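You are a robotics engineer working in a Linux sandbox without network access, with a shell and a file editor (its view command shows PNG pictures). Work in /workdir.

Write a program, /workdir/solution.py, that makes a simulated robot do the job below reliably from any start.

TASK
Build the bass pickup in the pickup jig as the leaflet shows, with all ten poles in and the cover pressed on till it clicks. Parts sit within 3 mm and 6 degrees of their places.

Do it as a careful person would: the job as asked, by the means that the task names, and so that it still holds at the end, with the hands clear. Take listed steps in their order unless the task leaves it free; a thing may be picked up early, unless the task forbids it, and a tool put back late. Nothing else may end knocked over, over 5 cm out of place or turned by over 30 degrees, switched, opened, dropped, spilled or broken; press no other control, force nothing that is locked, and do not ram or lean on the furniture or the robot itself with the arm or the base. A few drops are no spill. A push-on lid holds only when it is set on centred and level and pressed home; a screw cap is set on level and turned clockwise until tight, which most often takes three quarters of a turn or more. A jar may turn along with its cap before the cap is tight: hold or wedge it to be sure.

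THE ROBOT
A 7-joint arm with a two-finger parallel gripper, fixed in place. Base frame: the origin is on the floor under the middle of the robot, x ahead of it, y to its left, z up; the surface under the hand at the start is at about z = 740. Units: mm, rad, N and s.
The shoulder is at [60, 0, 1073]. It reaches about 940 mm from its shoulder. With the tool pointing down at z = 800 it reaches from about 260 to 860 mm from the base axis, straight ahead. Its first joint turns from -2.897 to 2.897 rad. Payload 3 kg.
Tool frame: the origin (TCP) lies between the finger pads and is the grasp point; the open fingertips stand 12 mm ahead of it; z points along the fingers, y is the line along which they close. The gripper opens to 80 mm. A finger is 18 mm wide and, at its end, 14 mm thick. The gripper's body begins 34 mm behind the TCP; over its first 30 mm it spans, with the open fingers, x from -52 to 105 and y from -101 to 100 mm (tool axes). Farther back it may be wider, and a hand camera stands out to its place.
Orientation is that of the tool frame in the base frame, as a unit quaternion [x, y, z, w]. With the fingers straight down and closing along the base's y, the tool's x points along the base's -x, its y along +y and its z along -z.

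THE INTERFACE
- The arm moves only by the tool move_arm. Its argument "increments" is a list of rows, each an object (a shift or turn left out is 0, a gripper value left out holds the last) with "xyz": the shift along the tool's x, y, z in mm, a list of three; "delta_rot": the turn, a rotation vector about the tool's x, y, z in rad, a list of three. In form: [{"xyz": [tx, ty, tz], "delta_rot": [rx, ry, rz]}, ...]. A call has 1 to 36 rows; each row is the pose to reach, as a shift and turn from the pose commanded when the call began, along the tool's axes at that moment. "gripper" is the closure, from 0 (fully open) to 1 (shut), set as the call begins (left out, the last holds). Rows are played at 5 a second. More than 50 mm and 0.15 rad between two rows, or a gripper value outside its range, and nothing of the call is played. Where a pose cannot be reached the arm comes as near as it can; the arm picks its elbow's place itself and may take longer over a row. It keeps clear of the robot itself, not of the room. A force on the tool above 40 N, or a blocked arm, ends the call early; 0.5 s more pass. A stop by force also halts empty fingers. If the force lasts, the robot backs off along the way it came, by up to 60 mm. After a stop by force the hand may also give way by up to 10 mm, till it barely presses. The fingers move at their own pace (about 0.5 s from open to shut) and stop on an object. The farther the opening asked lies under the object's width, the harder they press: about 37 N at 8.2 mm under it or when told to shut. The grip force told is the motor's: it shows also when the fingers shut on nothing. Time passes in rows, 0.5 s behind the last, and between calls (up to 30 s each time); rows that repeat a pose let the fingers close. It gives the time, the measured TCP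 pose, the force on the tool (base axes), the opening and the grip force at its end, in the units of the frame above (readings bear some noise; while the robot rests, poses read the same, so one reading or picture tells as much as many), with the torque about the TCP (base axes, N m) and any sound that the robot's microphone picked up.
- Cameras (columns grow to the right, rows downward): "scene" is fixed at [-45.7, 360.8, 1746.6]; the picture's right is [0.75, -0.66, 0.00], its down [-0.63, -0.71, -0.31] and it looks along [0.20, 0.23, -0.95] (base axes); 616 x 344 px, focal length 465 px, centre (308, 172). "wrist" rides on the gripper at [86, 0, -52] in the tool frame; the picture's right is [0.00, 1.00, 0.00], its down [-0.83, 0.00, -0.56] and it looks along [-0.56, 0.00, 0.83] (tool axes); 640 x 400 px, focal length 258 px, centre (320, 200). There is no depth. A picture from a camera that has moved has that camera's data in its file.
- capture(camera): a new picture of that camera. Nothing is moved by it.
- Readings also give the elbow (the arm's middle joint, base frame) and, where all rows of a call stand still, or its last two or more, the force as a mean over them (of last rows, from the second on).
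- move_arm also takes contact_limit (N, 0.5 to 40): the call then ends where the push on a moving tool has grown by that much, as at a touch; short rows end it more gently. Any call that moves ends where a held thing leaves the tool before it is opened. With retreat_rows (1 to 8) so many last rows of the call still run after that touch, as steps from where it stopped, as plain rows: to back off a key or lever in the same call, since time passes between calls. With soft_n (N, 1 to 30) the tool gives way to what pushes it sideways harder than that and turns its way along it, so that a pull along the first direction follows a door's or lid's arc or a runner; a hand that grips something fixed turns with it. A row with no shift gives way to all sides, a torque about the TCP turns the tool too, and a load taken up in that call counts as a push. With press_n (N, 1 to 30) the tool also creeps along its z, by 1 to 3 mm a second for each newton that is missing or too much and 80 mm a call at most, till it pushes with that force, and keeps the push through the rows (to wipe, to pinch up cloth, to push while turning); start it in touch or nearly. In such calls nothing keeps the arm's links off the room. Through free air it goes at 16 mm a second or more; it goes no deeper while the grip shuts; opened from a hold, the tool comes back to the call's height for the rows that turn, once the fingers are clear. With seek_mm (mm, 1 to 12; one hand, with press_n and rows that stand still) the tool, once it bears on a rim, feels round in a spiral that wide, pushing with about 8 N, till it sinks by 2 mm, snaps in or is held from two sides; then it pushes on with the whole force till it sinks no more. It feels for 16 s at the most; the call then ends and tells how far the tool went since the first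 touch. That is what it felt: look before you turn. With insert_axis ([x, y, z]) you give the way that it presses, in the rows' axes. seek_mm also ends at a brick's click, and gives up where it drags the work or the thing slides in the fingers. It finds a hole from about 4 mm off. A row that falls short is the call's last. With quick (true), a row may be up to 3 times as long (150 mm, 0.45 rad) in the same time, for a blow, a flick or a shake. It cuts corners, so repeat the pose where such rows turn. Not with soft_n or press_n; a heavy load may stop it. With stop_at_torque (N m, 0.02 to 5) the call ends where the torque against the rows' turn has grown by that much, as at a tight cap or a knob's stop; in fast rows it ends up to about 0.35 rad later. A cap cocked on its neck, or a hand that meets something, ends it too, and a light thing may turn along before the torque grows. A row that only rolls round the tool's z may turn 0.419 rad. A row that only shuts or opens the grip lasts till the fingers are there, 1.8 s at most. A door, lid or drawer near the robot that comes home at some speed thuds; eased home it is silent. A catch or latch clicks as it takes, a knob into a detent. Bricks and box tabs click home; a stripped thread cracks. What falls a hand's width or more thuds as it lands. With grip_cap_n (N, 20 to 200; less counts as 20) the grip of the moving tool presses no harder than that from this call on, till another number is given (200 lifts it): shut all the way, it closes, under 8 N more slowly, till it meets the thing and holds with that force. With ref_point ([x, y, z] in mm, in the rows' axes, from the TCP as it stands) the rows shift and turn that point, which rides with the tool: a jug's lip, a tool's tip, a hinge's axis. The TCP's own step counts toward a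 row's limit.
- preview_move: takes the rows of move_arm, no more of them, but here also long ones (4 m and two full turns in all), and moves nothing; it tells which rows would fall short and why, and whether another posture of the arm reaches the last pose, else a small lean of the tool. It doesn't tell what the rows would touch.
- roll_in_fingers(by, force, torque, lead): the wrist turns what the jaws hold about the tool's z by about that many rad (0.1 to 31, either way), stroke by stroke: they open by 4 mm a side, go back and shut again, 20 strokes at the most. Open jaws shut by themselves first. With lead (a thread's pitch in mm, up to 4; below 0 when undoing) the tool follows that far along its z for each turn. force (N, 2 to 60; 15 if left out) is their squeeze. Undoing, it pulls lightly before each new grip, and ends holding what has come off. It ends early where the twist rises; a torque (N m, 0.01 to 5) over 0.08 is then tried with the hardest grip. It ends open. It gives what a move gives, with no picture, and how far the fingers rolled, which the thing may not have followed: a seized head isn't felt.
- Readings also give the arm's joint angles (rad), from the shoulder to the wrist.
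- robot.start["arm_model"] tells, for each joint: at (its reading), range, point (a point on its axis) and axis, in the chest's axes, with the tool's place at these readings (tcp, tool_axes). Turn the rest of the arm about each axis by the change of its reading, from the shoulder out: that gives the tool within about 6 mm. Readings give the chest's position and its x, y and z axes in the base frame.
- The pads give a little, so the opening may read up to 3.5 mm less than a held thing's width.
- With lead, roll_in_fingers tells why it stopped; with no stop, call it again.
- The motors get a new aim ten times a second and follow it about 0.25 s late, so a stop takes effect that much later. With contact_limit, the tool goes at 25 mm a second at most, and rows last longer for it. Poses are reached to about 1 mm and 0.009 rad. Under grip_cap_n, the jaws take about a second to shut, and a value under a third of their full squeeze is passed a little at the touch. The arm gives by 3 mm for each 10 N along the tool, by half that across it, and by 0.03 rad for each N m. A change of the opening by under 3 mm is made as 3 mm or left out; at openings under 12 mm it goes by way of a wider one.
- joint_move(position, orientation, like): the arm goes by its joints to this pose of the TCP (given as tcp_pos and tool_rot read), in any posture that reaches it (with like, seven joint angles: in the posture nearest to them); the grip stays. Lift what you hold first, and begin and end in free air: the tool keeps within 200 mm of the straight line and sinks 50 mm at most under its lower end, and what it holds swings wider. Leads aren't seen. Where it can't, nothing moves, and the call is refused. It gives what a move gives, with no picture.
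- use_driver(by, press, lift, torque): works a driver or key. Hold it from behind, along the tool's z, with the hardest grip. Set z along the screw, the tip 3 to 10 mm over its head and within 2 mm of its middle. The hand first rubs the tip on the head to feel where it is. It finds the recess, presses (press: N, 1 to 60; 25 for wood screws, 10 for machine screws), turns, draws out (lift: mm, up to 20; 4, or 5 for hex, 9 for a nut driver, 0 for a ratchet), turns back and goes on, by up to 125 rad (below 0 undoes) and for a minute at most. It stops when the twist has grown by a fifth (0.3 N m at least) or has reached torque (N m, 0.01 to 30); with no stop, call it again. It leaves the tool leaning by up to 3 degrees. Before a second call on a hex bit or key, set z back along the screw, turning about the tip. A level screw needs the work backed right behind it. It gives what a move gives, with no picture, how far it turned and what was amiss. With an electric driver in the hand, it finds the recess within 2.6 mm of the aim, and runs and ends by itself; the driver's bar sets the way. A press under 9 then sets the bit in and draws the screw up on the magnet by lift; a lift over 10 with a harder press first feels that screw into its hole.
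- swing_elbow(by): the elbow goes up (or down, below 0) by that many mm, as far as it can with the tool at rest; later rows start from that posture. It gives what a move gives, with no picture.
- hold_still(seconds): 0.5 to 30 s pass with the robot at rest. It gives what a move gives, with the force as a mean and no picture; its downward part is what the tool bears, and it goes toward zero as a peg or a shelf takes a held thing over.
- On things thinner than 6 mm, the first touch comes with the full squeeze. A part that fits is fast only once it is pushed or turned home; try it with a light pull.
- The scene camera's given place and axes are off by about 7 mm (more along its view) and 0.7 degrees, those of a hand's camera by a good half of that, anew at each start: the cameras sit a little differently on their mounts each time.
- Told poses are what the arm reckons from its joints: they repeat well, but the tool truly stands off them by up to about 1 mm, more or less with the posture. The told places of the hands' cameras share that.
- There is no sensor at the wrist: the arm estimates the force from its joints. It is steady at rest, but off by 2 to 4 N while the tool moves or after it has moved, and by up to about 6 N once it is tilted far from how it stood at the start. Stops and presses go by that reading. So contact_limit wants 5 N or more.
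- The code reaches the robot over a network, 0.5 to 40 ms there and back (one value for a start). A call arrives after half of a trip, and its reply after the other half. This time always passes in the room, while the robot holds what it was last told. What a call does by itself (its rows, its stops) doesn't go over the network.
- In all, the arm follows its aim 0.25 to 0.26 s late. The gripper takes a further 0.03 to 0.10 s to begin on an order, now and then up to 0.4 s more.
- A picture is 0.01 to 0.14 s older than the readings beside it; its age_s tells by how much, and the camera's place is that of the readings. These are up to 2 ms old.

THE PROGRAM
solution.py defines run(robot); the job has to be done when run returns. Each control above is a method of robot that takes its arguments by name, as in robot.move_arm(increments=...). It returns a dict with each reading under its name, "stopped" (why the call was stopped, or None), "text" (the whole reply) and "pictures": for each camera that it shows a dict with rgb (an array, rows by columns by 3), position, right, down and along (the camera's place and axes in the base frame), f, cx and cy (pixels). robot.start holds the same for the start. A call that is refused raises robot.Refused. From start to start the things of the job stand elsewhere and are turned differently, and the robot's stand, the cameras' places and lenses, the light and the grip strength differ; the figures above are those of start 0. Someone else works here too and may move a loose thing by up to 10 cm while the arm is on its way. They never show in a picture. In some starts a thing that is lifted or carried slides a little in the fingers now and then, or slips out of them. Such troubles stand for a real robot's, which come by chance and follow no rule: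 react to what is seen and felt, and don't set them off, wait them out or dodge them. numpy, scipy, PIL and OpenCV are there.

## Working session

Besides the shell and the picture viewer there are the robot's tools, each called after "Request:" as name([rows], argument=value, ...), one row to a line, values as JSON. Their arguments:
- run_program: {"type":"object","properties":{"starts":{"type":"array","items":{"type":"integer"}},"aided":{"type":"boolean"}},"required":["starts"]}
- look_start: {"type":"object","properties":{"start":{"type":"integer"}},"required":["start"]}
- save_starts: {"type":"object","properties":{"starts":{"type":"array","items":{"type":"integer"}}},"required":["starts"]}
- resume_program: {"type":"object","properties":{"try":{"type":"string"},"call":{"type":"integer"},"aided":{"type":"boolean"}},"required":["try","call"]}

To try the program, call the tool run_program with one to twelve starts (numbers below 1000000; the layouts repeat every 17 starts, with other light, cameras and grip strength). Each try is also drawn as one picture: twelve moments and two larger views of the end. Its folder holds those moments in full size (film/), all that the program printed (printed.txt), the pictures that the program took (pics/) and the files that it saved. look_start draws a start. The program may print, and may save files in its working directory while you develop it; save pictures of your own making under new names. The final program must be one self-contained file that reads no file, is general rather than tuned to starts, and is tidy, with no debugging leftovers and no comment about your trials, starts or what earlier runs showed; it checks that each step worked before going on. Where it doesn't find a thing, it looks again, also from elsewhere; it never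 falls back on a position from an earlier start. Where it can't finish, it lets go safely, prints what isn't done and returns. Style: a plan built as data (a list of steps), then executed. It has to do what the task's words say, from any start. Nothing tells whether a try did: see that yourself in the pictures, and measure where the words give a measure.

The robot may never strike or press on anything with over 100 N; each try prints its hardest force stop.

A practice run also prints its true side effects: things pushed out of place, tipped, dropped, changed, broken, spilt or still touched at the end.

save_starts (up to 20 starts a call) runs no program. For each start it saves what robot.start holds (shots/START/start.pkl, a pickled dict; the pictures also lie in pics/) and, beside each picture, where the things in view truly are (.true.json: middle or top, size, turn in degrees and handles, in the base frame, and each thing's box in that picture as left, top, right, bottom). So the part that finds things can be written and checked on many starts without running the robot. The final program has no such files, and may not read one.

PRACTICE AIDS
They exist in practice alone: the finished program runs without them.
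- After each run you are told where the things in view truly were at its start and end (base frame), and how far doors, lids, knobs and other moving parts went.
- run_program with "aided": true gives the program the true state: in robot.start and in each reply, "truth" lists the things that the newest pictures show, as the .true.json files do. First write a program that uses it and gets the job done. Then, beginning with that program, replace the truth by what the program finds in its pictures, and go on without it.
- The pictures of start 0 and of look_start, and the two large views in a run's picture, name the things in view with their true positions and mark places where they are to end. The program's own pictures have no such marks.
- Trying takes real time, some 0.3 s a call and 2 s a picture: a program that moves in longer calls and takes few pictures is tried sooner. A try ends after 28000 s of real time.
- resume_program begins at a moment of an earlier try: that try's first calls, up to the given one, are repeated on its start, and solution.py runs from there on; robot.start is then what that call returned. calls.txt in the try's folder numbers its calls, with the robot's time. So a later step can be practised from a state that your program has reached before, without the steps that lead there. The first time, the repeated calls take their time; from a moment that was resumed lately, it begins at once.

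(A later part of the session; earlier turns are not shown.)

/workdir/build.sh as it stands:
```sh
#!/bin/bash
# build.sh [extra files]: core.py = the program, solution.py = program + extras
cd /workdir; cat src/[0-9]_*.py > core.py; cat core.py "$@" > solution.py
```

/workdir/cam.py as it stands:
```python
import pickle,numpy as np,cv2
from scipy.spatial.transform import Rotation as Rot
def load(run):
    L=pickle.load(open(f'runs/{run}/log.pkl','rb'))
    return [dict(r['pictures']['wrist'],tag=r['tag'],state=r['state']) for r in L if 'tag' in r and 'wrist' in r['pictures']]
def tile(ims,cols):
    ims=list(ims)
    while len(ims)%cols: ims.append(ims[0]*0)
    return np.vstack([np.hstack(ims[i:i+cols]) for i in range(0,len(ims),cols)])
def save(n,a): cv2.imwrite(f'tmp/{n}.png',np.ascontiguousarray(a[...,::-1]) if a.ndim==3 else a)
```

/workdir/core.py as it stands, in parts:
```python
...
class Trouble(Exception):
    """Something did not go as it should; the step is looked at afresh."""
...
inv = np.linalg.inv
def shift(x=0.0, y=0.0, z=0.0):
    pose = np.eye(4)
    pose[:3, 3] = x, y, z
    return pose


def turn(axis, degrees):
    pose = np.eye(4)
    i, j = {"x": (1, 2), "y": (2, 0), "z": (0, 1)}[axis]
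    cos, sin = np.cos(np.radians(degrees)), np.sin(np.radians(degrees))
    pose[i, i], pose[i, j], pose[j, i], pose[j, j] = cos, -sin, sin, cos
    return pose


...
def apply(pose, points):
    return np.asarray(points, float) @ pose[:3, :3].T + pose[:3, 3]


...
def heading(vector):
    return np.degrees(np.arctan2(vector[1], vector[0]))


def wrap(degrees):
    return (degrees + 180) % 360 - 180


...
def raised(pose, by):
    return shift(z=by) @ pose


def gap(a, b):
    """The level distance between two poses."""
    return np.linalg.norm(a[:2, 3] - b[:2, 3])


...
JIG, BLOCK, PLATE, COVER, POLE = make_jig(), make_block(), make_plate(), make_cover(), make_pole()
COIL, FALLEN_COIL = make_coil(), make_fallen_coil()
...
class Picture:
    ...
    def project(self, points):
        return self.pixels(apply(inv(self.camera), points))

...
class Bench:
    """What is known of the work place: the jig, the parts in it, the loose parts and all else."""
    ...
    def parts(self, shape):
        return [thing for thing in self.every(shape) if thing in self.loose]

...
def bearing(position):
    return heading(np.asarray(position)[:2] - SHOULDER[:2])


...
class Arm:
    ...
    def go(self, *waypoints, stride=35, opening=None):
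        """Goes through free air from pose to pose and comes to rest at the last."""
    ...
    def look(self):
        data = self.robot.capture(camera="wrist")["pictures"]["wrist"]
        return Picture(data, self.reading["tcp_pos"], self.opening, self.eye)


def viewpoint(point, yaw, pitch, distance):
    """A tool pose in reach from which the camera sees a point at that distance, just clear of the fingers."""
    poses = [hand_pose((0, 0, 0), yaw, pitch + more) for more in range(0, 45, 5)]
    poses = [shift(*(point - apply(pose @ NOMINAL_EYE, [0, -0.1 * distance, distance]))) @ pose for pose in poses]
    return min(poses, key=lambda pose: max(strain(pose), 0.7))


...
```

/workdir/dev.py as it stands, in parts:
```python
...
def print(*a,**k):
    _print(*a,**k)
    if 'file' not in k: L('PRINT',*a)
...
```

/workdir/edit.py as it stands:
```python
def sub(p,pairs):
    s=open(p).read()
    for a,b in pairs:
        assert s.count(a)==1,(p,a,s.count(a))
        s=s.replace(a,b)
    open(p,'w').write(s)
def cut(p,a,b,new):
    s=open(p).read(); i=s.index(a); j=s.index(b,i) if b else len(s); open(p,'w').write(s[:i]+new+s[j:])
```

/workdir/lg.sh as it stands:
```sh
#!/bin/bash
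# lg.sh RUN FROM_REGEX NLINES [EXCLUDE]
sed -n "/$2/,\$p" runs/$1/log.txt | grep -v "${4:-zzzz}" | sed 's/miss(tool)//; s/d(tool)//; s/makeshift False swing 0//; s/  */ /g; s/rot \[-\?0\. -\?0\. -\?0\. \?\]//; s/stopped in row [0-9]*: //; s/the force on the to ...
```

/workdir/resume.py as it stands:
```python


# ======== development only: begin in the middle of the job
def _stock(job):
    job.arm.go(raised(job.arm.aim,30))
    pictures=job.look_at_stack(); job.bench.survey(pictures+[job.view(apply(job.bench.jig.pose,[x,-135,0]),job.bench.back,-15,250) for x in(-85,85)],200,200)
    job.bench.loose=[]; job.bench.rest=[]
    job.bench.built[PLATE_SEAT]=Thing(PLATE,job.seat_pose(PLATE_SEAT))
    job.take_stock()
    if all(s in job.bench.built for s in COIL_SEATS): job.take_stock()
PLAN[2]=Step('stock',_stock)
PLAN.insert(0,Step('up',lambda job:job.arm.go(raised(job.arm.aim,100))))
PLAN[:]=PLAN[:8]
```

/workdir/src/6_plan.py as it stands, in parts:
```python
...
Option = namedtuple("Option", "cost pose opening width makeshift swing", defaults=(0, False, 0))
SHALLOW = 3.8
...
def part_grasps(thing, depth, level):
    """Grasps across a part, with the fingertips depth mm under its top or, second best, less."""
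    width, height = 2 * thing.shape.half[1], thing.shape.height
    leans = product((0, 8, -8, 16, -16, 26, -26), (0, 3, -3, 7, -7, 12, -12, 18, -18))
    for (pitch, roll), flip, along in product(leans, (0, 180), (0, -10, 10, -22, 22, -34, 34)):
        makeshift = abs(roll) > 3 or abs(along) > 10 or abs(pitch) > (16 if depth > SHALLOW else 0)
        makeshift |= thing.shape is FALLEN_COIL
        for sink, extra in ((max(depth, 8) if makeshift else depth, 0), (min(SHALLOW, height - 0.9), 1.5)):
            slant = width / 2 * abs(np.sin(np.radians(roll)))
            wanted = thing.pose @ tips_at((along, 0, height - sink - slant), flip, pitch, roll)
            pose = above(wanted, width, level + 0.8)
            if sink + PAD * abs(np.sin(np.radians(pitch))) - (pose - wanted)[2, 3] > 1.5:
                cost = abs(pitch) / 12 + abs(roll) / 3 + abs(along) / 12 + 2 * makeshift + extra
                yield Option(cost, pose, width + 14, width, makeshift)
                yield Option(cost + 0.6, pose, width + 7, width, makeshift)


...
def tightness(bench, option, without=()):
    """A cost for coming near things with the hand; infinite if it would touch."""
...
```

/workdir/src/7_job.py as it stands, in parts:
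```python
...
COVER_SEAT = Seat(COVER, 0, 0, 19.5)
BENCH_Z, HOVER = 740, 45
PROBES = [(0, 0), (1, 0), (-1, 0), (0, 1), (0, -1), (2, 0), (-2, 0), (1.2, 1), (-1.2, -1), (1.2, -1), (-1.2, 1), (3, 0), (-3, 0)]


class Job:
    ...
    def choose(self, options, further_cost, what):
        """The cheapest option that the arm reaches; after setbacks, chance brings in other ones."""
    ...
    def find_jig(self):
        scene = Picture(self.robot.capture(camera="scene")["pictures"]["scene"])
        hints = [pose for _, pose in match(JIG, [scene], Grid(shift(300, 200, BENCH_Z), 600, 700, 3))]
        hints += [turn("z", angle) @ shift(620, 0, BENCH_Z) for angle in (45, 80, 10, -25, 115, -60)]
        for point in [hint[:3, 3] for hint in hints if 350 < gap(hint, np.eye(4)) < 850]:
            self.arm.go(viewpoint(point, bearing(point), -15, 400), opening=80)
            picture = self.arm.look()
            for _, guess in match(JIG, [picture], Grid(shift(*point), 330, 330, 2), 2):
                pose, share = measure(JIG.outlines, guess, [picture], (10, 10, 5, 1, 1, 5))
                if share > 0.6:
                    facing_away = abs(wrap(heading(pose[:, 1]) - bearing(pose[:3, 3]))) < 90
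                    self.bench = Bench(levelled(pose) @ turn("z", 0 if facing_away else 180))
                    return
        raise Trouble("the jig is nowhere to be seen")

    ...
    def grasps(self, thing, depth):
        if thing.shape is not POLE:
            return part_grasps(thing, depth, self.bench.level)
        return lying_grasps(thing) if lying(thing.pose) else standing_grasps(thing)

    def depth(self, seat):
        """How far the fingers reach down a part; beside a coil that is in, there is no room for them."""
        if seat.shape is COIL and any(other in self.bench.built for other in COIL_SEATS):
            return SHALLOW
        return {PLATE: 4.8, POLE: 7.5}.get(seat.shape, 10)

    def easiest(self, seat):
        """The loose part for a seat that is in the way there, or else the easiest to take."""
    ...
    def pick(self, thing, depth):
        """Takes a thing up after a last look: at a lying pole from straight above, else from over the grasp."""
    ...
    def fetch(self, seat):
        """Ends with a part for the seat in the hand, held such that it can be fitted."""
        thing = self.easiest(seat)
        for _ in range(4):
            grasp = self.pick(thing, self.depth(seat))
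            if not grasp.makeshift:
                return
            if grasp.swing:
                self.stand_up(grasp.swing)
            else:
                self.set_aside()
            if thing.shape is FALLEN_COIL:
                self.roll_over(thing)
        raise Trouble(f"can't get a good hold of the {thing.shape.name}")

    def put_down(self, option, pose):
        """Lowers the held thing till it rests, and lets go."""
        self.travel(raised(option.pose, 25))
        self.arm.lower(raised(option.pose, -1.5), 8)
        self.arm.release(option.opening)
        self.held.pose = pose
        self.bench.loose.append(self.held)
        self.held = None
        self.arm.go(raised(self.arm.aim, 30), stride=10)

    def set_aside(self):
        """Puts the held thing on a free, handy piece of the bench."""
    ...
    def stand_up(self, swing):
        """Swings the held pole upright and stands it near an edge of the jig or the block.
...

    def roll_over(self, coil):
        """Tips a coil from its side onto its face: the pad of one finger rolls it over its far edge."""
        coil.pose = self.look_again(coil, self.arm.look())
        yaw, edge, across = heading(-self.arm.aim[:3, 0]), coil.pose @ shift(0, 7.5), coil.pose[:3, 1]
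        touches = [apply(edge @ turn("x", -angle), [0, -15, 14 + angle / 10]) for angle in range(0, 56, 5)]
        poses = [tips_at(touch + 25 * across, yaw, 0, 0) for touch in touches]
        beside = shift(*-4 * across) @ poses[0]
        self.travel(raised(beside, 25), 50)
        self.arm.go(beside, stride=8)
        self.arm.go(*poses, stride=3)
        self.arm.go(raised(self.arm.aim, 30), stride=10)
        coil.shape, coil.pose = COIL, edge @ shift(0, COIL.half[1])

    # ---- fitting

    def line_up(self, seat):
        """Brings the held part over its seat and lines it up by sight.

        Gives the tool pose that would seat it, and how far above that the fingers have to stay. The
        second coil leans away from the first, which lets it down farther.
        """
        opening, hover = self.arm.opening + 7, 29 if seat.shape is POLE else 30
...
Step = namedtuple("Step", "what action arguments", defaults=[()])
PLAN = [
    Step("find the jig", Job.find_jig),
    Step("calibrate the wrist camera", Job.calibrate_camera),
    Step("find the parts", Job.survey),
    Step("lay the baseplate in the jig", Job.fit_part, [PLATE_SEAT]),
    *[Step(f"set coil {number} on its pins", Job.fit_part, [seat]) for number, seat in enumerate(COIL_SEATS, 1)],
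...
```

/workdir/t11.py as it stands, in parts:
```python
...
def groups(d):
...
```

Request:
resume_program(try="021_start57", call=149, aided=true)

```text
start 57: the program ran to its end; ended at 1091 s after 359 calls; force stops 0; side effects: none; picture: runs/022_start57/film.png
truly, at the start (base frame, mm): green baseplate middle [487.0, 575.0, 758.0], turned -60.0 degrees; wound bass coil middle [377.0, 348.0, 747.0], turned 135.0 degrees; wound bass coil middle [411.0, 473.0, 747.0], turned 52.0 degrees; pole piece middle [596.0, 312.0, 750.0], turned 2.0 degrees; pole piece middle [824.0, 322.0, 750.0], turned 50.0 degrees; pole piece middle [815.0, 368.0, 750.0], turned 180.0 degrees; pole piece middle [604.0, 576.0, 750.0], turned 16.0 degrees; pole piece middle [603.0, 138.0, 750.0], turned -92.0 degrees; pole piece middle [594.0, 199.0, 750.0], turned -45.0 degrees; pole piece middle [464.0, 383.0, 750.0], turned -133.0 degrees; pole piece middle [672.0, 361.0, 750.0], turned 0.0 degrees; pole piece middle [643.0, 371.0, 750.0], turned -106.0 degrees; pole piece middle [743.0, 412.0, 750.0], turned 53.0 degrees; black bass cover middle [649.0, 487.0, 749.0], turned -54.0 degrees; baseplate rest middle [487.0, 575.0, 747.0], turned -60.0 degrees
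truly, at the end (base frame, mm): green baseplate middle [535.0, 392.0, 760.0], turned -45.0 degrees; wound bass coil middle [355.0, 473.0, 751.0], turned 148.0 degrees; wound bass coil middle [543.0, 401.0, 766.0], turned 135.0 degrees; pole piece middle [596.0, 312.0, 750.0], turned 2.0 degrees; pole piece middle [824.0, 322.0, 750.0], turned 50.0 degrees; pole piece middle [604.0, 576.0, 750.0], turned 16.0 degrees; pole piece middle [594.0, 199.0, 750.0], turned -45.0 degrees; pole piece middle [464.0, 383.0, 750.0], turned -133.0 degrees; pole piece middle [672.0, 361.0, 750.0], turned 0.0 degrees; pole piece middle [643.0, 371.0, 750.0], turned -106.0 degrees; pole piece middle [743.0, 412.0, 750.0], turned 53.0 degrees; black bass cover middle [649.0, 487.0, 749.0], turned -54.0 degrees; baseplate rest middle [485.0, 578.0, 747.0], turned -61.0 degrees; drilled pole block middle [729.0, 292.0, 749.0], turned -41.0 degrees; bass pickup leaflet middle [791.0, 591.0, 873.0], turned -44.0 degrees
set coil 2 on its pins: the coil is not where it was
set coil 2 on its pins: the coil is not where it was
set coil 2 on its pins: the coil is not where it was
set coil 2 on its pins: the coil is not where it was
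set coil 2 on its pins: the coil is not where it was
set coil 2 on its pins: the coil is not where it was
set coil 2 on its pins: the coil is not where it was
set coil 2 on its pins: the coil is not where it was
Not done: set coil 2 on its pins; put in pole 1
```

Request:
resume_program(try="021_start59", call=124, aided=true)

```text
start 59: the program ran to its end; ended at 545 s after 140 calls; force stops 0; side effects: none; picture: runs/023_start59/film.png
truly, at the start (base frame, mm): green baseplate middle [767.0, -77.0, 758.0], turned -105.0 degrees; wound bass coil middle [467.0, -162.0, 747.0], turned -26.0 degrees; wound bass coil middle [447.0, -72.0, 747.0], turned -161.0 degrees; pole piece middle [774.0, -177.0, 750.0], turned -73.0 degrees; pole piece middle [719.0, -170.0, 750.0], turned 1.0 degrees; pole piece middle [515.0, 49.0, 750.0], turned -162.0 degrees; pole piece middle [785.0, 32.0, 750.0], turned 166.0 degrees; pole piece middle [793.0, -211.0, 750.0], turned 131.0 degrees; pole piece middle [667.0, -41.0, 750.0], turned 81.0 degrees; pole piece middle [752.0, -259.0, 750.0], turned -72.0 degrees; black bass cover middle [703.0, 124.0, 749.0], turned -84.0 degrees
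truly, at the end (base frame, mm): green baseplate middle [605.0, -100.0, 760.0], turned -90.0 degrees; wound bass coil middle [532.0, -132.0, 760.0], turned -44.0 degrees; wound bass coil middle [447.0, -72.0, 747.0], turned -161.0 degrees; black bass cover middle [703.0, 124.0, 749.0], turned -84.0 degrees
find the jig: the jig is nowhere to be seen
find the jig: the arm was stopped (stopped in row 33: the arm was blocked (arm near the robot's body); the commanded pose is now the measured one)
find the jig: the jig is nowhere to be seen
find the jig: the arm was stopped (stopped in row 32: the arm was blocked (arm near the robot's body); the commanded pose is now the measured one)
find the jig: the arm was stopped (stopped in row 32: the arm was blocked (arm near the robot's body); the commanded pose is now the measured one)
find the jig: the arm was stopped (stopped in row 32: the arm was blocked (arm near the robot's body); the commanded pose is now the measured one)
find the jig: the arm was stopped (stopped in row 32: the arm was blocked (arm near the robot's body); the commanded pose is now the measured one)
find the jig: the arm was stopped (stopped in row 33: the arm was blocked (arm near the robot's body); the commanded pose is now the measured one)
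Not done: find the jig; calibrate the wrist camera; stock; lay the baseplate in the jig; set coil 1 on its pins; set coil 2 on its pins; put in pole 1
```

```bash
cd /workdir && W=200 ./lg.sh 022_start57 "STEP set coil 2" 22; W=200 ./lg.sh 023_start59 "STEP find" 24
```

```text
[367.8] STEP set coil 2 on its pins [1. 0.9 0.1 1.1 -0.1 1.3 0.3]
[367.8] choose take the coil: cost 4.3 [520.8 389.6 790.4] yaw130 p3.9 r2.2 open 29 makeshift True swing 0 
[402.9] look_again pic22 share 0.86 [0.28 -0.32 -1.42] at [519.1 390.4 761.4] tilt 0
[402.9] choose take the coil: cost 3.2 [519.1 390.4 787.7] yaw130 p0.0 r0.0 open 29 makeshift True swing 0 
[404.8] look_again pic23 share 0.80 [0.46 -0.38 -0.44] at [519.7 390.3 761.9] tilt 0
[409.0] lower -> short 0.0 [-0.23 -0.47 -0.34] at [519.9 390.8 788.5] yaw130 p0.1 r0.0 Fz 1.2
[411.1] grip: [520. 390.8 788.4] yaw130 p0.1 r0.0 w14.8 F[-1.1 -2.1 1.4] []
[412.4] choose put the coil down: cost 1.4 [349.5 463.9 765.9] yaw148 p0.0 r0.0 open 27 
[418.6] <genexpr>: [349.6 464.3 767.7] yaw148 p-0.5 r-0.0 w14.8 F[-1.3 -1.6 0.9] touch []
[418.6] lower -> short 3.3 [-0.1 -0.38 -3.3 ] at [349.6 464.3 767.7] yaw148 p-0.5 r-0.0 Fz 0.9
[421.2] look_again pic24 share 0.87 [0.59 -0.42 1.03] at [350.4 463.9 738.3] tilt 0
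[431.8] choose take the coil: cost 0.0 [340.5 448.2 761.8] yaw148 p0.0 r0.0 open 36 
[433.8] PRINT set coil 2 on its pins: the coil is not where it was
[444.4] confirm_part pic26 share 0.99 [-0.88 -0.49 -0.53] rot [1. 0.2 0. ] at [542.4 401.1 758.6]
[444.4] confirm_part pic26 share 1.00 [-0.66 -0.52 -0.31] rot [0. 0. -0.1] at [542.2 400.9 758.5]
[444.4] wrong colour coil [525.4 384.84 758.51]
[444.4] confirm_part pic26 share 0.16 [0.06 -1.15 0.71] rot [0.1 0.3 -0. ] at [526. 383.8 757.9]
[465.7] survey [('pole ', 729, 292, 740), ('coil', 343, 453, 740), ('cover', 649, 487, 740), ('pole', 463, 384, 750), ('pole', 595, 312, 750), ('pole', 593, 200, 750), ('pole', 602, 138, 750), ('pole'
[465.7] choose take the coil: cost 2.3 [343. 453.1 765.8] yaw-32 p0.0 r0.0 open 29 makeshift True swing 0 
[496.9] look_again pic36 share 0.86 [-1.22 0.3 0.85] at [344.2 452.7 738.7] tilt 0
[501.0] lower -> short 0.0 [-0.52 -0.08 0.26] at [344.6 452.4 764.7] yaw-32 p0.1 r0.1 Fz 1.4
[503.2] grip: [344.5 452.5 764.7] yaw-32 p0.1 r0.0 w14.8 F[-0.4 -1.1 1.4] []
[224.7] STEP find the jig [0.4 0.2 -0.7 2.3 0.2 0.7 1. ]
[229.1] find_jig pic0 share 0.53 [4.62 3.99 -4.41] rot [0.3 -0.8 -0.5] at [631.7 -277. 745.5]
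[229.1] find_jig pic0 share 0.33 [-2.6 -4.19 -1.97] rot [-0.4 -0.1 1.3] at [780. -125.1 741.2]
[237.3] arrive: [424.7 420.8 1056.6] yaw49 p-14.9 r-0.0 w80.0 F[1.1 0.7 -0.3] []
[238.4] arrive: [423.3 420.1 1057.6] yaw49 p-14.9 r-0.0 w80.0 F[0.3 1. -0.7] []
[238.4] find_jig pic1 share 0.16 [-0.64 -2.41 -0.94] rot [-0. -0.2 -3.8] at [624.8 735.5 740.7]
[238.4] find_jig pic1 share 0.07 [0.55 -2.75 1.75] rot [-0.2 0.1 -1.9] at [199.8 517.9 738.5]
[242.2] find_jig pic2 share 0.21 [-2.16 4.54 -2.98] rot [0.1 0.2 -6.4] at [-226.7 833.8 742.3]
[242.2] find_jig pic2 share 0.08 [4.84 -0.94 1.26] rot [-0. 0. 1.] at [436.2 409.5 740.1]
[247.7] find_jig pic3 share 0.21 [-5.47 1.84 -0.72] rot [0.2 0.3 4. ] at [773.6 -35.5 739.2]
[247.7] find_jig pic3 share 0.21 [-8.79 1.51 -5.9 ] rot [0.2 -0.2 3.1] at [928.1 223.1 743.4]
[251.4] find_jig pic4 share 0.49 [5.27 2.64 -3.6 ] rot [0.2 -1. -0.3] at [629.4 -277.7 744.8]
[251.4] find_jig pic4 share 0.32 [-1.2 6.64 -1.13] rot [-0.5 0.6 10.2] at [784.3 -44.8 740.8]
[259.9] find_jig pic5 share 0.05 [-3.3 0.77 -0.97] rot [-0. 0. -1.7] at [-202.4 586.5 740.1]
[259.9] find_jig pic5 share 0.17 [-2.92 -3.21 0.75] rot [0. -0.3 0.6] at [-500.6 381.8 738.5]
[264.4] go: [-121.6 295.6 1058.9] yaw77 p-5.7 r-5.5 w80.0 F[-1.4 -0.2 0.3] ["out of reach, approached as far as the arm can: row 9 (row 9: the arm would meet the robot's body; short by 30.0 mm and 0.0
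[264.4] find_jig pic6 share 0.00 [0. 0. 0.] rot [0. 0. -0.] at [210. -822.9 740. ]
[264.4] find_jig pic6 share 0.00 [0. 0. 0.] rot [0. 0. -0.] at [576. -684.9 740. ]
[264.4] PRINT find the jig: the jig is nowhere to be seen
[268.5] go: [-121.8 295.7 1058.8] yaw77 p-5.8 r-5.5 w80.0 F[-1.3 -0.2 0.3] ["out of reach, approached as far as the arm can: row 1 (row 1: the arm would meet the robot's body; short by 35.0 mm and 0.0
[268.5] find_jig pic7 share 0.00 [0. 0. 0.] rot [0. 0. -0.] at [527. -546. 740.]
[268.5] find_jig pic7 share 0.00 [0. 0. 0.] rot [0. 0. -0.] at [893. -408. 740.]
[274.2] arrive: [416.9 442.6 1059.3] yaw51 p-15.0 r-0.4 w80.0 F[0. -0.3 -0.8] []
[276.4] arrive: [422.4 420.1 1058.1] yaw49 p-15.2 r-0.1 w80.0 F[0.1 -0.1 0.1] []
```

```bash
cd /workdir && python - <<'E'
from edit import *
sub('src/6_plan.py',[('''        makeshift |= thing.shape is FALLEN_COIL
''','')])
cut('src/7_job.py','    def roll_over(','    # ---- fitting','''    def roll_over(self):
        """Sets the held coil on one edge on the block, leaning so far that it tips onto its face when let go."""
        spots = [(0, x, y) for x, y in product((-30, 0, 30), (-15, 0, 15))] + [(90, 0, y) for y in (25, 40, 55)]
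        edges = [block.pose @ turn("z", yaw + flip) @ shift(x, y, BLOCK.height)
                 for block in self.bench.parts(BLOCK) for yaw, x, y in spots for flip in (0, 180)]
        leaning = turn("x", -41) @ shift(0, -FALLEN_COIL.half[1])
        options = [Option(0, edge @ leaning @ turn("z", flip) @ inv(self.grip), 24) for edge in edges for flip in (0, 180)]
        option = self.choose(options, lambda option: tightness(self.bench, option), "roll the coil over")
        edge = edges[np.argmin([gap(edge @ leaning, option.pose @ self.grip) for edge in edges])]
        coil = self.held
        self.put_down(option, edge @ shift(0, COIL.half[1]))
        coil.shape = COIL

''')
cut('src/7_job.py','        thing = self.easiest(seat)\n','        raise Trouble(f"can\'t get a good','''        thing = self.easiest(seat)
        for _ in range(5):
            grasp = self.pick(thing, self.depth(seat))
            if grasp.swing:
                self.stand_up(grasp.swing)
            elif grasp.makeshift:
                self.set_aside()
            elif thing.shape is FALLEN_COIL:
                self.roll_over()
            else:
                return
''')
sub('src/7_job.py',[
('''            return part_grasps(thing, depth, self.bench.level)''','''            return part_grasps(thing, SHALLOW if thing.shape is FALLEN_COIL else depth, self.bench.level)'''),
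('''        self.held = None
        self.arm.go(raised(self.arm.aim, 30), stride=10)

    def set_aside''','''        self.held, back = None, self.arm.aim @ shift(z=-10)
        self.arm.go(back, raised(back, 25), stride=10)

    def set_aside'''),
('for angle in (45, 80, 10, -25, 115, -60)]','for angle in SWEEP]'),
('''BENCH_Z, HOVER = 740, 45
''','''BENCH_Z, HOVER = 740, 45
SWEEP = (45, 80, 110, 80, 45, 10, -25, -55, -20, 15)
'''),
])
E
cat >> resume.py <<'E'
def _jig(job):
    job.arm.go(raised(job.arm.aim,100)); t=job.robot.capture(camera='scene')['truth']
    p=[x for x in t if x['name']=='green baseplate'][0]; pose=shift(*p['centre'][:2],740)@turn('z',p['yaw'])
    job.bench=Bench(pose@turn('z',0 if abs(wrap(heading(pose[:,1])-bearing(pose[:3,3])))<90 else 180))
PLAN[0:2]=[Step('jig',_jig)]
ATTEMPTS=3
E
./build.sh dev.py resume.py
```

```text
(no output)
```

Request:
resume_program(try="021_start57", call=149, aided=true)

```text
start 57: the program ran to its end; ended at 479 s after 98 calls; force stops 0; side effects: none; picture: runs/024_start57/film.png
truly, at the start (base frame, mm): green baseplate middle [487.0, 575.0, 758.0], turned -60.0 degrees; wound bass coil middle [377.0, 348.0, 747.0], turned 135.0 degrees; wound bass coil middle [411.0, 473.0, 747.0], turned 52.0 degrees; pole piece middle [596.0, 312.0, 750.0], turned 2.0 degrees; pole piece middle [824.0, 322.0, 750.0], turned 50.0 degrees; pole piece middle [815.0, 368.0, 750.0], turned 180.0 degrees; pole piece middle [604.0, 576.0, 750.0], turned 16.0 degrees; pole piece middle [603.0, 138.0, 750.0], turned -92.0 degrees; pole piece middle [594.0, 199.0, 750.0], turned -45.0 degrees; pole piece middle [464.0, 383.0, 750.0], turned -133.0 degrees; pole piece middle [672.0, 361.0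, 750.0], turned 0.0 degrees; pole piece middle [643.0, 371.0, 750.0], turned -106.0 degrees; pole piece middle [743.0, 412.0, 750.0], turned 53.0 degrees; black bass cover middle [649.0, 487.0, 749.0], turned -54.0 degrees; baseplate rest middle [487.0, 575.0, 747.0], turned -60.0 degrees
truly, at the end (base frame, mm): green baseplate middle [535.0, 392.0, 760.0], turned -45.0 degrees; wound bass coil middle [526.0, 385.0, 766.0], turned 135.0 degrees; wound bass coil middle [543.0, 401.0, 766.0], turned 135.0 degrees; pole piece middle [518.0, 425.0, 769.0], turned 5.0 degrees; pole piece middle [824.0, 322.0, 750.0], turned 50.0 degrees; pole piece middle [604.0, 576.0, 750.0], turned 16.0 degrees; pole piece middle [464.0, 383.0, 750.0], turned -133.0 degrees; black bass cover middle [649.0, 487.0, 749.0], turned -54.0 degrees; baseplate rest middle [485.0, 578.0, 747.0], turned -61.0 degrees; drilled pole block middle [729.0, 292.0, 749.0], turned -41.0 degrees; bass pickup leaflet middle [791.0, 591.0, 873.0], turned -44.0 degrees; control pot middle [791.0, 165.0, 757.0], turned -80.0 degrees; control pot middle [882.0, 168.0, 757.0], turned 15.0 degrees
The pickup is built and its cover has clicked.
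```

Request:
resume_program(try="021_start59", call=124, aided=true)

```text
start 59: the program ran to its end; ended at 449 s after 105 calls; force stops 0; side effects: none; picture: runs/025_start59/film.png
truly, at the start (base frame, mm): green baseplate middle [767.0, -77.0, 758.0], turned -105.0 degrees; wound bass coil middle [467.0, -162.0, 747.0], turned -26.0 degrees; wound bass coil middle [447.0, -72.0, 747.0], turned -161.0 degrees; pole piece middle [774.0, -177.0, 750.0], turned -73.0 degrees; pole piece middle [719.0, -170.0, 750.0], turned 1.0 degrees; pole piece middle [515.0, 49.0, 750.0], turned -162.0 degrees; pole piece middle [785.0, 32.0, 750.0], turned 166.0 degrees; pole piece middle [793.0, -211.0, 750.0], turned 131.0 degrees; pole piece middle [667.0, -41.0, 750.0], turned 81.0 degrees; pole piece middle [752.0, -259.0, 750.0], turned -72.0 degrees; black bass cover middle [703.0, 124.0, 749.0], turned -84.0 degrees
truly, at the end (base frame, mm): green baseplate middle [606.0, -100.0, 760.0], turned -90.0 degrees; wound bass coil middle [617.0, -100.0, 766.0], turned -90.0 degrees; wound bass coil middle [595.0, -100.0, 766.0], turned -90.0 degrees; pole piece middle [774.0, -177.0, 750.0], turned -73.0 degrees; pole piece middle [719.0, -170.0, 750.0], turned 1.0 degrees; pole piece middle [785.0, 32.0, 750.0], turned 166.0 degrees; pole piece middle [793.0, -211.0, 750.0], turned 131.0 degrees; pole piece middle [618.0, -65.0, 769.0], turned 79.0 degrees; pole piece middle [752.0, -259.0, 750.0], turned -72.0 degrees; black bass cover middle [703.0, 124.0, 749.0], turned -84.0 degrees; baseplate rest middle [767.0, -77.0, 747.0], turned -105.0 degrees; drilled pole block middle [630.0, -280.0, 749.0], turned -90.0 degrees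; bass pickup leaflet middle [927.0, -46.0, 873.0], turned -90.0 degrees; control pot middle [626.0, -442.0, 757.0], turned -125.0 degrees; control pot middle [692.0, -504.0, 757.0], turned -30.0 degrees
The pickup is built and its cover has clicked.
```

```bash
cd /workdir && W=180 ./lg.sh 024_start57 "STEP set coil 2" 16 "sight_in"; W=180 ./lg.sh 025_start59 "STEP set coil 2" 18 "sight_in"; echo; W=180 ./lg.sh 021_start60 "STEP put in pole 10" 30 "sight_in\|look at the pole"; grep -n "passed its" runs/021_start60/log.txt | cut -c1-200
```

```text
[365.3] STEP set coil 2 on its pins [1. 0.9 0. 1.1 0. 1.3 0.3]
[365.3] choose take the coil: cost 1.0 [521.2 389.4 790.2] yaw130 p3.5 r2.3 open 29 
[400.4] look_again pic20 share 0.86 [-0.13 -0.09 -1.69] at [519.2 390.2 761.5] tilt 0
[400.4] choose take the coil: cost 0.1 [519.2 390.2 792. ] yaw130 p0.0 r0.0 open 29 
[402.3] look_again pic21 share 0.81 [0.69 -0.27 -0.7 ] at [519.8 389.9 762.2] tilt 0
[406.4] lower -> short 0.0 [0.32 -0.9 -0.35] at [520.7 390.2 793. ] yaw130 p0.2 r0.1 Fz 1.1
[408.6] grip: [520.7 390.1 793. ] yaw130 p0.2 r0.1 w14.5 F[-2.5 -2. 1.1] []
[409.9] choose roll the coil over: cost 1.7 [702.6 262.6 785.9] yaw139 p0.0 r-41.0 open 24 
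[417.0] arrive: [703.3 263.4 787.1] yaw139 p-0.5 r-41.3 w14.5 F[2.2 0.6 6.1] []
[418.1] arrive: [703.3 263.4 786.9] yaw139 p0.0 r-41.4 w14.5 F[2.8 0.7 11. ] []
[419.2] arrive: [703.3 263.3 786.9] yaw138 p0.1 r-41.4 w14.5 F[2.6 0.6 11. ] []
[420.3] arrive: [702.8 262.7 786.6] yaw139 p-0.1 r-41.2 w14.5 F[2.5 1.9 13.8] []
[420.3] lower -> short 0.0 [0.07 -1.66 -1.51] at [702.8 262.7 786.6] yaw139 p-0.1 r-41.2 Fz 13.8
[425.1] arrive: [697.5 256. 811.8] yaw138 p0.5 r-40.3 w24.6 F[4.4 -0.5 1.1] []
[426.4] arrive: [698. 257.9 816.9] yaw139 p-0.1 r-41.1 w24.6 F[4.4 0. 1.3] []
[426.4] choose take the coil: cost 0.0 [704.7 265.4 781.2] yaw139 p0.0 r0.0 open 36 
[400.0] STEP set coil 2 on its pins [0.3 0.5 -0.4 2.2 0.4 0.5 -0.5]
[400.0] choose take the coil: cost 0.0 [447.5 -72.1 763.9] yaw19 p0.0 r0.0 open 36 
[403.9] look_again pic27 share 0.85 [-0.7 -0.16 0.09] at [448.3 -72. 740.3] tilt 0
[408.1] lower -> short 0.0 [0.15 0.06 0.54] at [448.1 -72. 763.3] yaw19 p0.0 r0.2 Fz 0.6
[410.2] grip: [448.2 -72. 763.3] yaw19 p0.0 r0.2 w21.1 F[-0.4 -0.1 0.7] []
[411.5] choose fit the coil: cost 0.6 [590.3 -99.5 782.2] yaw90 p0.0 r-7.0 open 28 
[415.2] follow_slide grip [-0.04 0. 22.96] truth-est (tool) [0.62 0.34 1.13]
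[415.2] lined up [590.3 -99.5 782.2] yaw90 p0.0 r-7.0 drop 3.5 grip [-0.04 0. 22.96]
[418.2] lower -> short 0.0 [-0.09 -0.19 -0.97] at [590.4 -99.4 784.7] yaw90 p0.1 r-7.2 Fz 2.3
[428.9] confirm_part pic30 share 1.00 [-0.33 0.43 -0.39] rot [-1.7 -0. 0.2] at [594.5 -99.5 759.6]
[428.9] confirm_part pic30 share 1.00 [-0.84 0.44 -0.4 ] rot [0. 0. 0.2] at [595. -99.5 759.4]
[428.9] STEP put in pole 1 [0.2 0.5 -0.4 2.2 0.4 0.5 -0.5]
[428.9] choose take the pole: cost 0.8 [669.6 -41.3 765.2] yaw0 p0.0 r0.0 open 20 
[432.9] look_again pic32 share 0.72 [-0.71 0.47 -0. ] at [667.3 -40.8 750.4] tilt 0
[437.1] lower -> short 0.0 [0.29 0.05 -0.07] at [670. -40.8 765.3] yaw0 p0.0 r-0.1 Fz 1.0
[439.2] grip: [670.1 -40.7 765.4] yaw-0 p0.0 r-0.1 w8.6 F[0. 0. 1.1] []
[440.5] choose fit the pole: cost 0.4 [620.3 -64.5 784.4] yaw-0 p0.0 r0.0 open 16 
[442.8] follow_slide grip [2.81 0. 14.97] truth-est (tool) [-0.06 -0.2 0.74]

[972.5] STEP put in pole 10 [1.1 0.6 0.4 2. -0.4 0.6 -1.6]
[976.3] look_again pic182 share 0.90 [-0.32 0.91 -0.15] at [190.3 605.1 744.6] tilt 90
[976.3] choose take the pole: cost 22.0 [200. 605.3 762.7] yaw170 p12.0 r9.8 open 33 makeshift True swing 0 
[985.8] lower -> short 0.0 [-0.23 -0.57 0.08] at [199.8 605.9 762.6] yaw170 p12.2 r9.8 Fz 2.2
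[987.7] PRINT put in pole 10: the fingers closed to 0.0 mm instead of 20.0
[998.0] look_at_holes pic183 share 0.88 [-0.45 0.5 -0.21] rot [0. 0. 0.3] at [99.2 605.3 739.9]
[998.0] poles xxxxxxxxx.
[1019.8] survey [('pole ', 280, 630, 740), ('cover', 93, 444, 740), ('poleL', 191, 606, 745)]
[1032.6] look_again pic193 share 0.87 [0.35 0.29 0.17] at [190.4 605.6 744.6] tilt 90
[1032.6] choose take the pole: cost 20.6 [200. 606.4 757.7] yaw173 p12.0 r9.8 open 26 makeshift True swing 0 
[1043.6] lower -> short 0.0 [-0.06 0.05 0.13] at [199.9 606.3 758.3] yaw173 p11.9 r9.8 Fz -0.8
[1044.4] play2: [200.5 606.9 759. ] yaw173 p11.9 r9.7 w9.9 F[2.4 1.5 2.5] the force on the tool passed its limit at []
[1044.4] PRINT put in pole 10: the fingers closed to 9.9 mm instead of 20.0
[1055.1] look_at_holes pic194 share 0.88 [-0.19 0.71 -0.09] rot [0. 0. 0.3] at [99.1 605.3 739.9]
[1055.1] poles xxxxxxxxx.
[1077.5] survey [('pole ', 280, 630, 740), ('cover', 93, 444, 740), ('poleL', 191, 596, 745)]
[1089.5] look_again pic204 share 0.87 [-0.11 -0.13 -0.05] at [190.7 596.2 744.6] tilt 90
[1089.5] choose take the pole: cost 17.1 [197.7 595.3 753. ] yaw-7 p0.0 r0.0 open 26 makeshift True swing 0 
[1102.4] lower -> short 0.0 [0.55 -0.19 -0.35] at [197.1 595.2 753.3] yaw-7 p0.1 r0.1 Fz 0.3
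[1105.7] choose put the pole down: cost 1.8 [282.9 451.1 753.3] yaw64 p-0.0 r-0.0 open 31 
[1113.0] play2: [283. 451.2 753.2] yaw64 p-0.1 r0.1 w19.1 F[0.1 -1.9 8.4] touch []
[1113.0] lower -> short 1.4 [-0.14 -0.05 -1.39] at [283. 451.2 753.2] yaw64 p-0.1 r0.1 Fz 8.4
[1118.9] look_again pic205 share 0.74 [-1.85 0.66 -0.87] at [280.9 447. 744.6] tilt 90
[1118.9] choose take the pole: cost 3.3 [286.4 444.4 755.6] yaw154 p28.0 r0.0 open 22 makeshift True swing -90 
[1129.1] lower -> short 0.0 [-0.04 -0.11 -0.72] at [286.7 444.4 756.3] yaw154 p27.9 r0.1 Fz 1.4
[1132.8] choose stand the pole up: cost 1.7 [13.3 607.5 772.4] yaw165 p-62.0 r-0.0 open 22 
[1141.1] play2: [12.9 606.8 772.8] yaw165 p-61.9 r0.0 w7.9 F[0.5 1.9 2.6] touch []
[1141.1] lower -> short 1.9 [1.63 0.81 -1.08] at [12.9 606.8 772.8] yaw165 p-61.9 r0.0 Fz 2.6
[1143.8] choose take the pole: cost 0.1 [23.7 604.7 780.7] yaw198 p0.0 r0.0 open 20 
[1148.0] look_again pic206 share 0.96 [-0.09 0.51 -0. ] at [23.8 604.2 765.9] tilt 0
282:[1044.4]    play2: [200.5 606.9 759. ] yaw173 p11.9 r9.7 w9.9 F[2.4 1.5 2.5] stopped in row 1: the force on the tool passed its limit at  []
```

```bash
cd /workdir && W=200 ./lg.sh 021_start57 "76.2\] PRINT" 24 "sight_in\|look at the pole"; W=200 ./lg.sh 021_start60 "PRINT lay the baseplate" 14 "sight_in\|look at the pole"
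```

```text
[76.2] PRINT lay the baseplate in the jig: the part slipped out of the fingers
[86.2] wrong colour baseplate [533.25 392.66 755.8 ]
[86.2] confirm_part pic17 share 0.48 [0.77 0.14 -1.44] rot [-1. 0.1 -0.1] at [533.1 392.7 757.4]
[107.5] survey [('pole ', 729, 292, 740), ('basep', 534, 493, 749), ('coil', 377, 348, 740), ('coil', 411, 473, 740), ('cover', 649, 487, 740), ('pole', 463, 384, 750), ('pole', 595, 312, 750), ('pole
[107.5] choose take the baseplate: cost 8.6 [519. 509.4 757.1] yaw127 p-2.3 r5.7 open 64 makeshift True swing 0 
[124.0] look_again pic27 share 0.93 [-0.03 0.09 0.27] at [533.6 492.7 749. ] tilt 18
[128.2] lower -> short 0.0 [-0.36 -0.35 -0.07] at [519. 509.9 757.5] yaw127 p-2.3 r6.0 Fz 1.7
[134.7] PRINT lay the baseplate in the jig: the fingers closed to 23.5 mm instead of 50
[146.7] wrong colour baseplate [533.25 392.66 755.8 ]
[146.7] confirm_part pic28 share 0.48 [0.88 0.27 -1.29] rot [-0.9 -0. -0.1] at [532.9 392.8 757.3]
[168.2] survey [('pole ', 728, 292, 740), ('basep', 544, 501, 740), ('coil', 377, 348, 740), ('coil', 410, 473, 740), ('cover', 649, 487, 740), ('pole', 594, 313, 750), ('pole', 463, 384, 750), ('pole
[168.2] choose take the baseplate: cost 5.8 [522.7 529.3 754. ] yaw127 p-8.0 r0.0 open 64 makeshift True swing 0 
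[182.7] look_again pic38 share 0.99 [0.2 0.31 0.45] at [544.3 500.5 739.4] tilt 0
[186.8] lower -> short 0.0 [-0.04 0.27 0.51] at [522.4 528.7 753.5] yaw127 p-8.3 r-0.1 Fz 1.2
[190.5] choose put the baseplate down: cost 2.1 [303.8 578.7 754.1] yaw154 p-7.9 r-0.1 open 60 
[197.2] lower -> short 0.0 [0.6 -0.28 -1.16] at [304.3 578.8 753.8] yaw154 p-7.9 r-0.3 Fz 3.7
[200.0] choose take the baseplate: cost 0.6 [335.9 563.1 752.9] yaw154 p0.0 r0.0 open 64 
[202.1] look_again pic39 share 0.99 [0.06 -0.39 0.38] at [336.1 563.4 739.4] tilt 0
[206.2] lower -> short 0.0 [-0.22 -0.47 0. ] at [336.1 563.9 752.9] yaw154 p-0.1 r0.1 Fz -0.1
[209.7] choose fit the baseplate: cost 0.7 [533.1 392.8 769.3] yaw135 p0.0 r0.0 open 55 
[213.3] follow_slide grip [0.19 0. 13.48] truth-est (tool) [0.61 -0.06 -3.38]
[213.3] lined up [533.1 392.8 769.3] yaw135 p0.0 r0.0 drop 0.0 grip [0.19 0. 13.48]
[218.9] play2: [533.7 392.8 769.2] yaw134 p0.1 r0.0 w48.4 F[-0.4 -1.4 2.3] touch a []
[218.9] lower -> short 1.9 [0.4 -0.42 -1.91] at [533.7 392.8 769.2] yaw134 p0.1 r0.0 Fz 2.3
[80.8] PRINT lay the baseplate in the jig: the part slipped out of the fingers
[91.9] wrong colour baseplate [99.71 604.86 755.85]
[91.9] confirm_part pic16 share 0.48 [1.41 0.1 -1.37] rot [0.2 -0. 0. ] at [99.6 604.2 757.7]
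[113.5] survey [('pole ', 280, 630, 740), ('basep', -71, 706, 740), ('coil', -206, 623, 740), ('coil', -42, 542, 740), ('cover', 93, 444, 740), ('pole', 16, 534, 750), ('pole', 222, 600, 750), ('pole'
[113.5] choose take the baseplate: cost 0.4 [-71.4 706. 753. ] yaw10 p0.0 r0.0 open 64 
[128.1] PRINT lay the baseplate in the jig: the baseplate is not where it was
[138.8] wrong colour baseplate [99.71 604.86 755.85]
[138.8] confirm_part pic27 share 0.46 [1.08 -0.05 -1.42] rot [-0.9 -0. 0. ] at [99.9 604.5 757.6]
[160.4] survey [('pole ', 280, 630, 740), ('basep', 20, 708, 740), ('coil', -206, 623, 740), ('coil', -42, 542, 740), ('cover', 93, 444, 740), ('pole', 222, 599, 750), ('pole', 9, 611, 750), ('pole', 
[160.4] choose take the baseplate: cost 4.3 [42.1 711.8 753. ] yaw11 p0.0 r0.0 open 64 makeshift True swing 0 
[176.8] look_again pic37 share 1.00 [-0.07 0.06 0.62] at [20.5 707.8 739.2] tilt 0
[181.0] lower -> short 0.0 [0.45 1.19 0.05] at [41.5 712.9 752.9] yaw11 p0.0 r0.0 Fz 1.7
[184.3] choose put the baseplate down: cost 2.1 [-99.5 709.9 753.6] yaw14 p0.0 r-0.0 open 60 
[190.4] lower -> short 0.0 [-0.12 0.6 -0.98] at [-99.5 710.5 753.1] yaw14 p0.0 r0.1 Fz 3.6
```

```bash
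cd /workdir && grep -ho "\[['\"][^]]*\]" runs/01[6-9]*/log.txt runs/02*/log.txt | sed 's/[0-9.]\+/N/g' | cut -c1-200 | sort | uniq -c | sort -rn | head -20; grep -h "snap" runs/01[7-9]*/log.txt runs/02*/log.txt | sed 's/.*F\[/F[/' | awk '{printf "%s; ", $0}' | sed "s/ *\['heard: snap'\]//g" | cut -c1-1200
```

```text
     29 ['heard: snap']
     19 ['the tool went since the first touch: [-N, -N, -N]
     15 ['the tool went since the first touch: [N, -N, -N]
     11 ["out of reach, approached as far as the arm can: row N (row N: the arm would meet the robot's body; short by N mm and N rad)"]
     10 ['the tool went since the first touch: [-N, -N, N]
      8 ['the tool went since the first touch: [-N, N, -N]
      5 ['the tool went since the first touch: [N, N, -N]
      5 ['the tool went since the first touch: [N, -N, N]
      2 ['the tool went since the first touch: [-N, N, N]
      1 ['the tool went since the first touch: [N, N, N]
F[-2.  -4.5 15.7]; F[-1.3 -1.1 14.9]; F[-7.5 -0.1 20.8]; F[-6.1 -1.4 16.6]; F[0.8 1.6 2.3] stopped in row 3: the force on the tool changed by as much a; F[ 4.2 -5.  20.8]; F[-5.1 -3.8 14.1]; F[-4.2 -0.9 18.8]; F[-1.1 -5.7 21.1]; F[ 0.1 -2.6 20.5]; F[-6.  -5.8 16.4]; F[ 1.2 -1.1 14.5]; F[-2.9 -7.5 14. ]; F[-1.2 -0.2 12.3]; F[-8.7 -8.8 20.3]; F[-2.5 -0.5 17.2]; F[-8.1  3.8 22.4]; F[-4.3 -4.8 17.3]; F[-2.3  0.7 16.1]; F[-2.6  3.  15.2]; F[-0.6 -3.  17. ]; F[-0.9 -4.7 16.2]; F[-0.9 -1.7 13.3]; F[-1.1 -7.2 18.7]; F[-3.  -5.2 20.4]; F[ 1.  -2.3 14.8]; F[ 3.2 -7.7 16.7]; F[-1.6  0.4 13.4]; 
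```

```bash
cd /workdir && cat > t18.py <<'E'
from t11 import *
from cam import tile,save
P,jig,G=groups('runs/021_start62')
# rectify the leaflet from the survey pictures
best=[]
for n,p in enumerate(P[:60]):
    for x in p.truth or []:
        if 'leaflet' in x['name']: best.append((n,x))
print(best[0][1],[n for n,_ in best][:20])
x=best[0][1]; c=np.array(x['centre'],float)
sc=sorted(best,key=lambda b:np.linalg.norm(P[b[0]].project(c)-[320,200]))
save('a',tile([cv2.resize(P[n].raw[::-1,::-1],None,fx=1.5,fy=1.5,interpolation=cv2.INTER_CUBIC) for n,_ in sc[:2]],2))
E
python t18.py; ls runs | head -12
```

```text
{'name': 'bass pickup leaflet', 'centre': [915.0, 304.0, 873.0], 'size': [420.0, 193.0, 265.0], 'yaw': -90.0, 'tilt': 0, 'foot_top_z': [740.0, 1005.0]} [1, 2, 3, 4, 5, 6, 8, 11, 12, 13, 14, 15, 16, 17, 18, 19, 22, 23, 24, 25]
002_start1
003_start3
004_start3
005_start3
006_start3
007_start3
008_start3
009_start12
009_start3
010_start0
010_start1
010_start11
```

View /workdir/tmp/a.png

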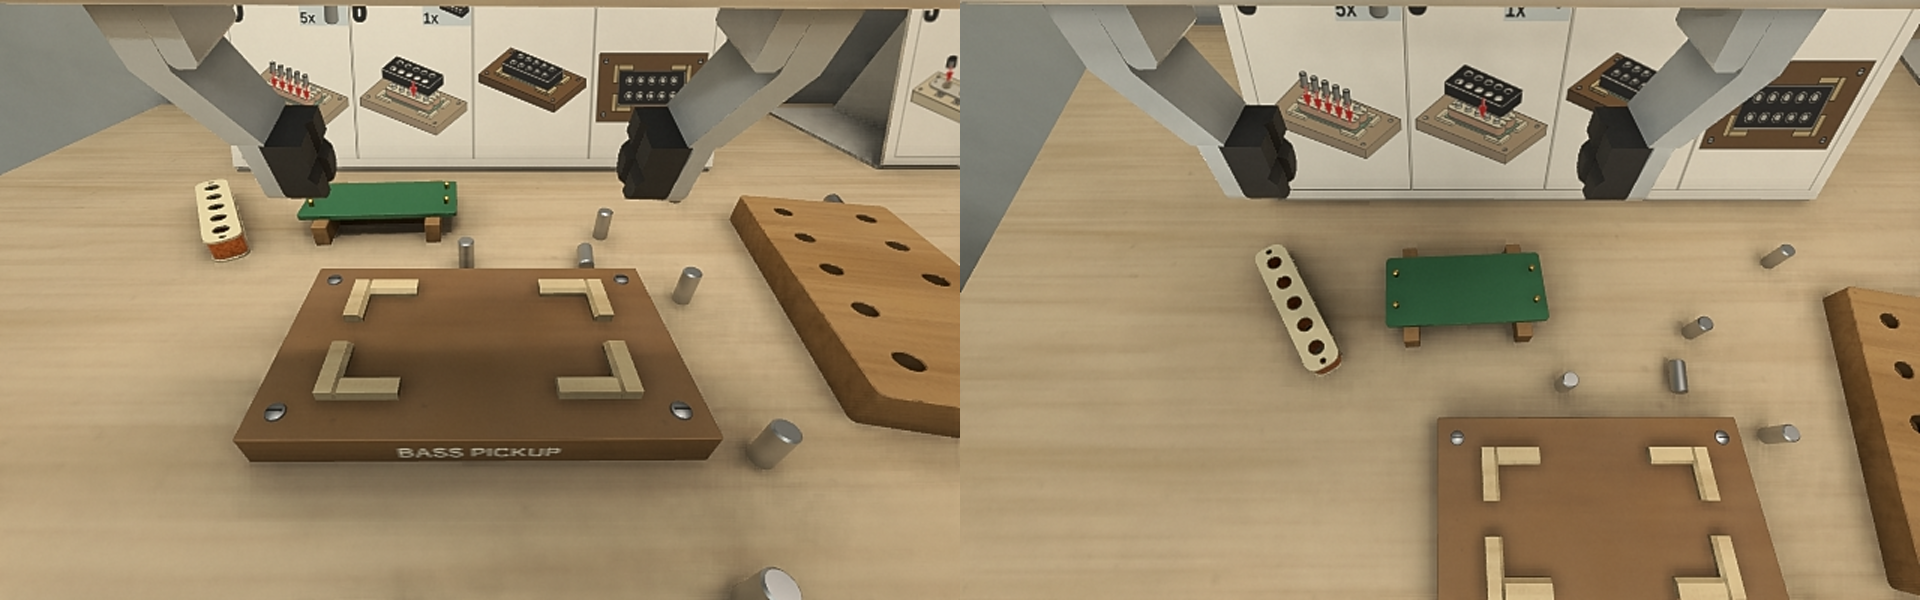

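```bash
cd /workdir && ls tmp | head -30; ls runs/002_start1/pics | head -40; ls runs | head -3; sed -n 1,40p exp_collect.py
```

```text
a.png
b.png
cal0.pkl
exp_track.py
h3.npy
m0.png
m1.png
m2.png
t1.py
t2.py
000_scene.json
000_scene.png
000_wrist.json
000_wrist.png
002_start1
003_start3
004_start3
import pickle
def run(robot):
    arm=Arm(robot); log=[]; truth={}
    def snap(tag):
        r=robot.capture(camera='wrist'); d=r['pictures']['wrist']
        log.append(dict(tag=tag,data=d,tcp=arm.reading['tcp_pos'],opening=arm.opening,truth=r['truth'],q=arm.reading['joint angles']))
        for t in r['truth']: truth[(t['name'],tuple(t['centre']))]=t
        return Picture(d,arm.reading['tcp_pos'],arm.opening)
    def look(tag,point,yaw,pitch,dist,opening=None):
        for dp in (0,5,10,15,20,25,30,35,40):
            T=viewpoint(np.array(point),yaw,pitch+dp,dist)
            if strain(T)<0.8: break
        arm.go(T,opening=opening); return snap(tag)
    scene=Picture(robot.start['pictures']['scene'])
    J=match(JIG,[scene],Grid(shift(350,250,740),600,700,3))[0][1]
    p=look('first',J[:3,3],bearing(J[:3,3]),-15,330)
    f=match(JIG,[p],Grid(J,330,330,2),2); J=f[0][1]
    if J[:2,1]@(J[:2,3]-[60,0])<0: J=J@turn('z',180)
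    J,q=measure(JIG.outlines,J,[p],(10,10,5,1,1,5)); print([round(a,2) for a,_ in f],round(q,2))
    J=shift(*J[:3,3])@turn('z',heading(J[:,0])); back=heading(J[:,1]); top=apply(J,[0,0,16])
    for yaw,pitch,dist,w in ((-75,0,165,80),(0,-25,165,10),(0,15,165,45),(90,0,165,80),(170,0,165,20),(90,-25,165,60)):
        look('cal',top,back+yaw,pitch,dist,w)
    for u,v in ((-220,-110),(0,-110),(220,-110),(220,110),(0,110),(-220,110)):
        pt=apply(J,[u,v,0]); look('survey',pt,back,-15,250,80)
    poles=[t for t in truth.values() if t['name']=='pole piece']
    poles.sort(key=lambda t:-t['tilt'])
    for t in poles[:3]:
        look('near',t['centre'],bearing(t['centre']),0,150,20)
    print(len(poles))
    pickle.dump(dict(log=log,J=J,truth=list(truth.values())),open('data.pkl','wb'))
```

```bash
cd /workdir && cat > leaf.py <<'E'


PLAN[:]=PLAN[:1]
def _leaf(job):
    j=job.bench.jig.pose
    for x,z,pitch,d in ((0,150,45,380),(-90,190,50,240),(90,190,50,240)):
        job.arm.go(viewpoint(apply(j,[x,330,z]),job.bench.back,pitch,d)); job.arm.look()
PLAN.append(Step('leaf',_leaf))
E
./build.sh dev.py leaf.py
```

```text
(no output)
```

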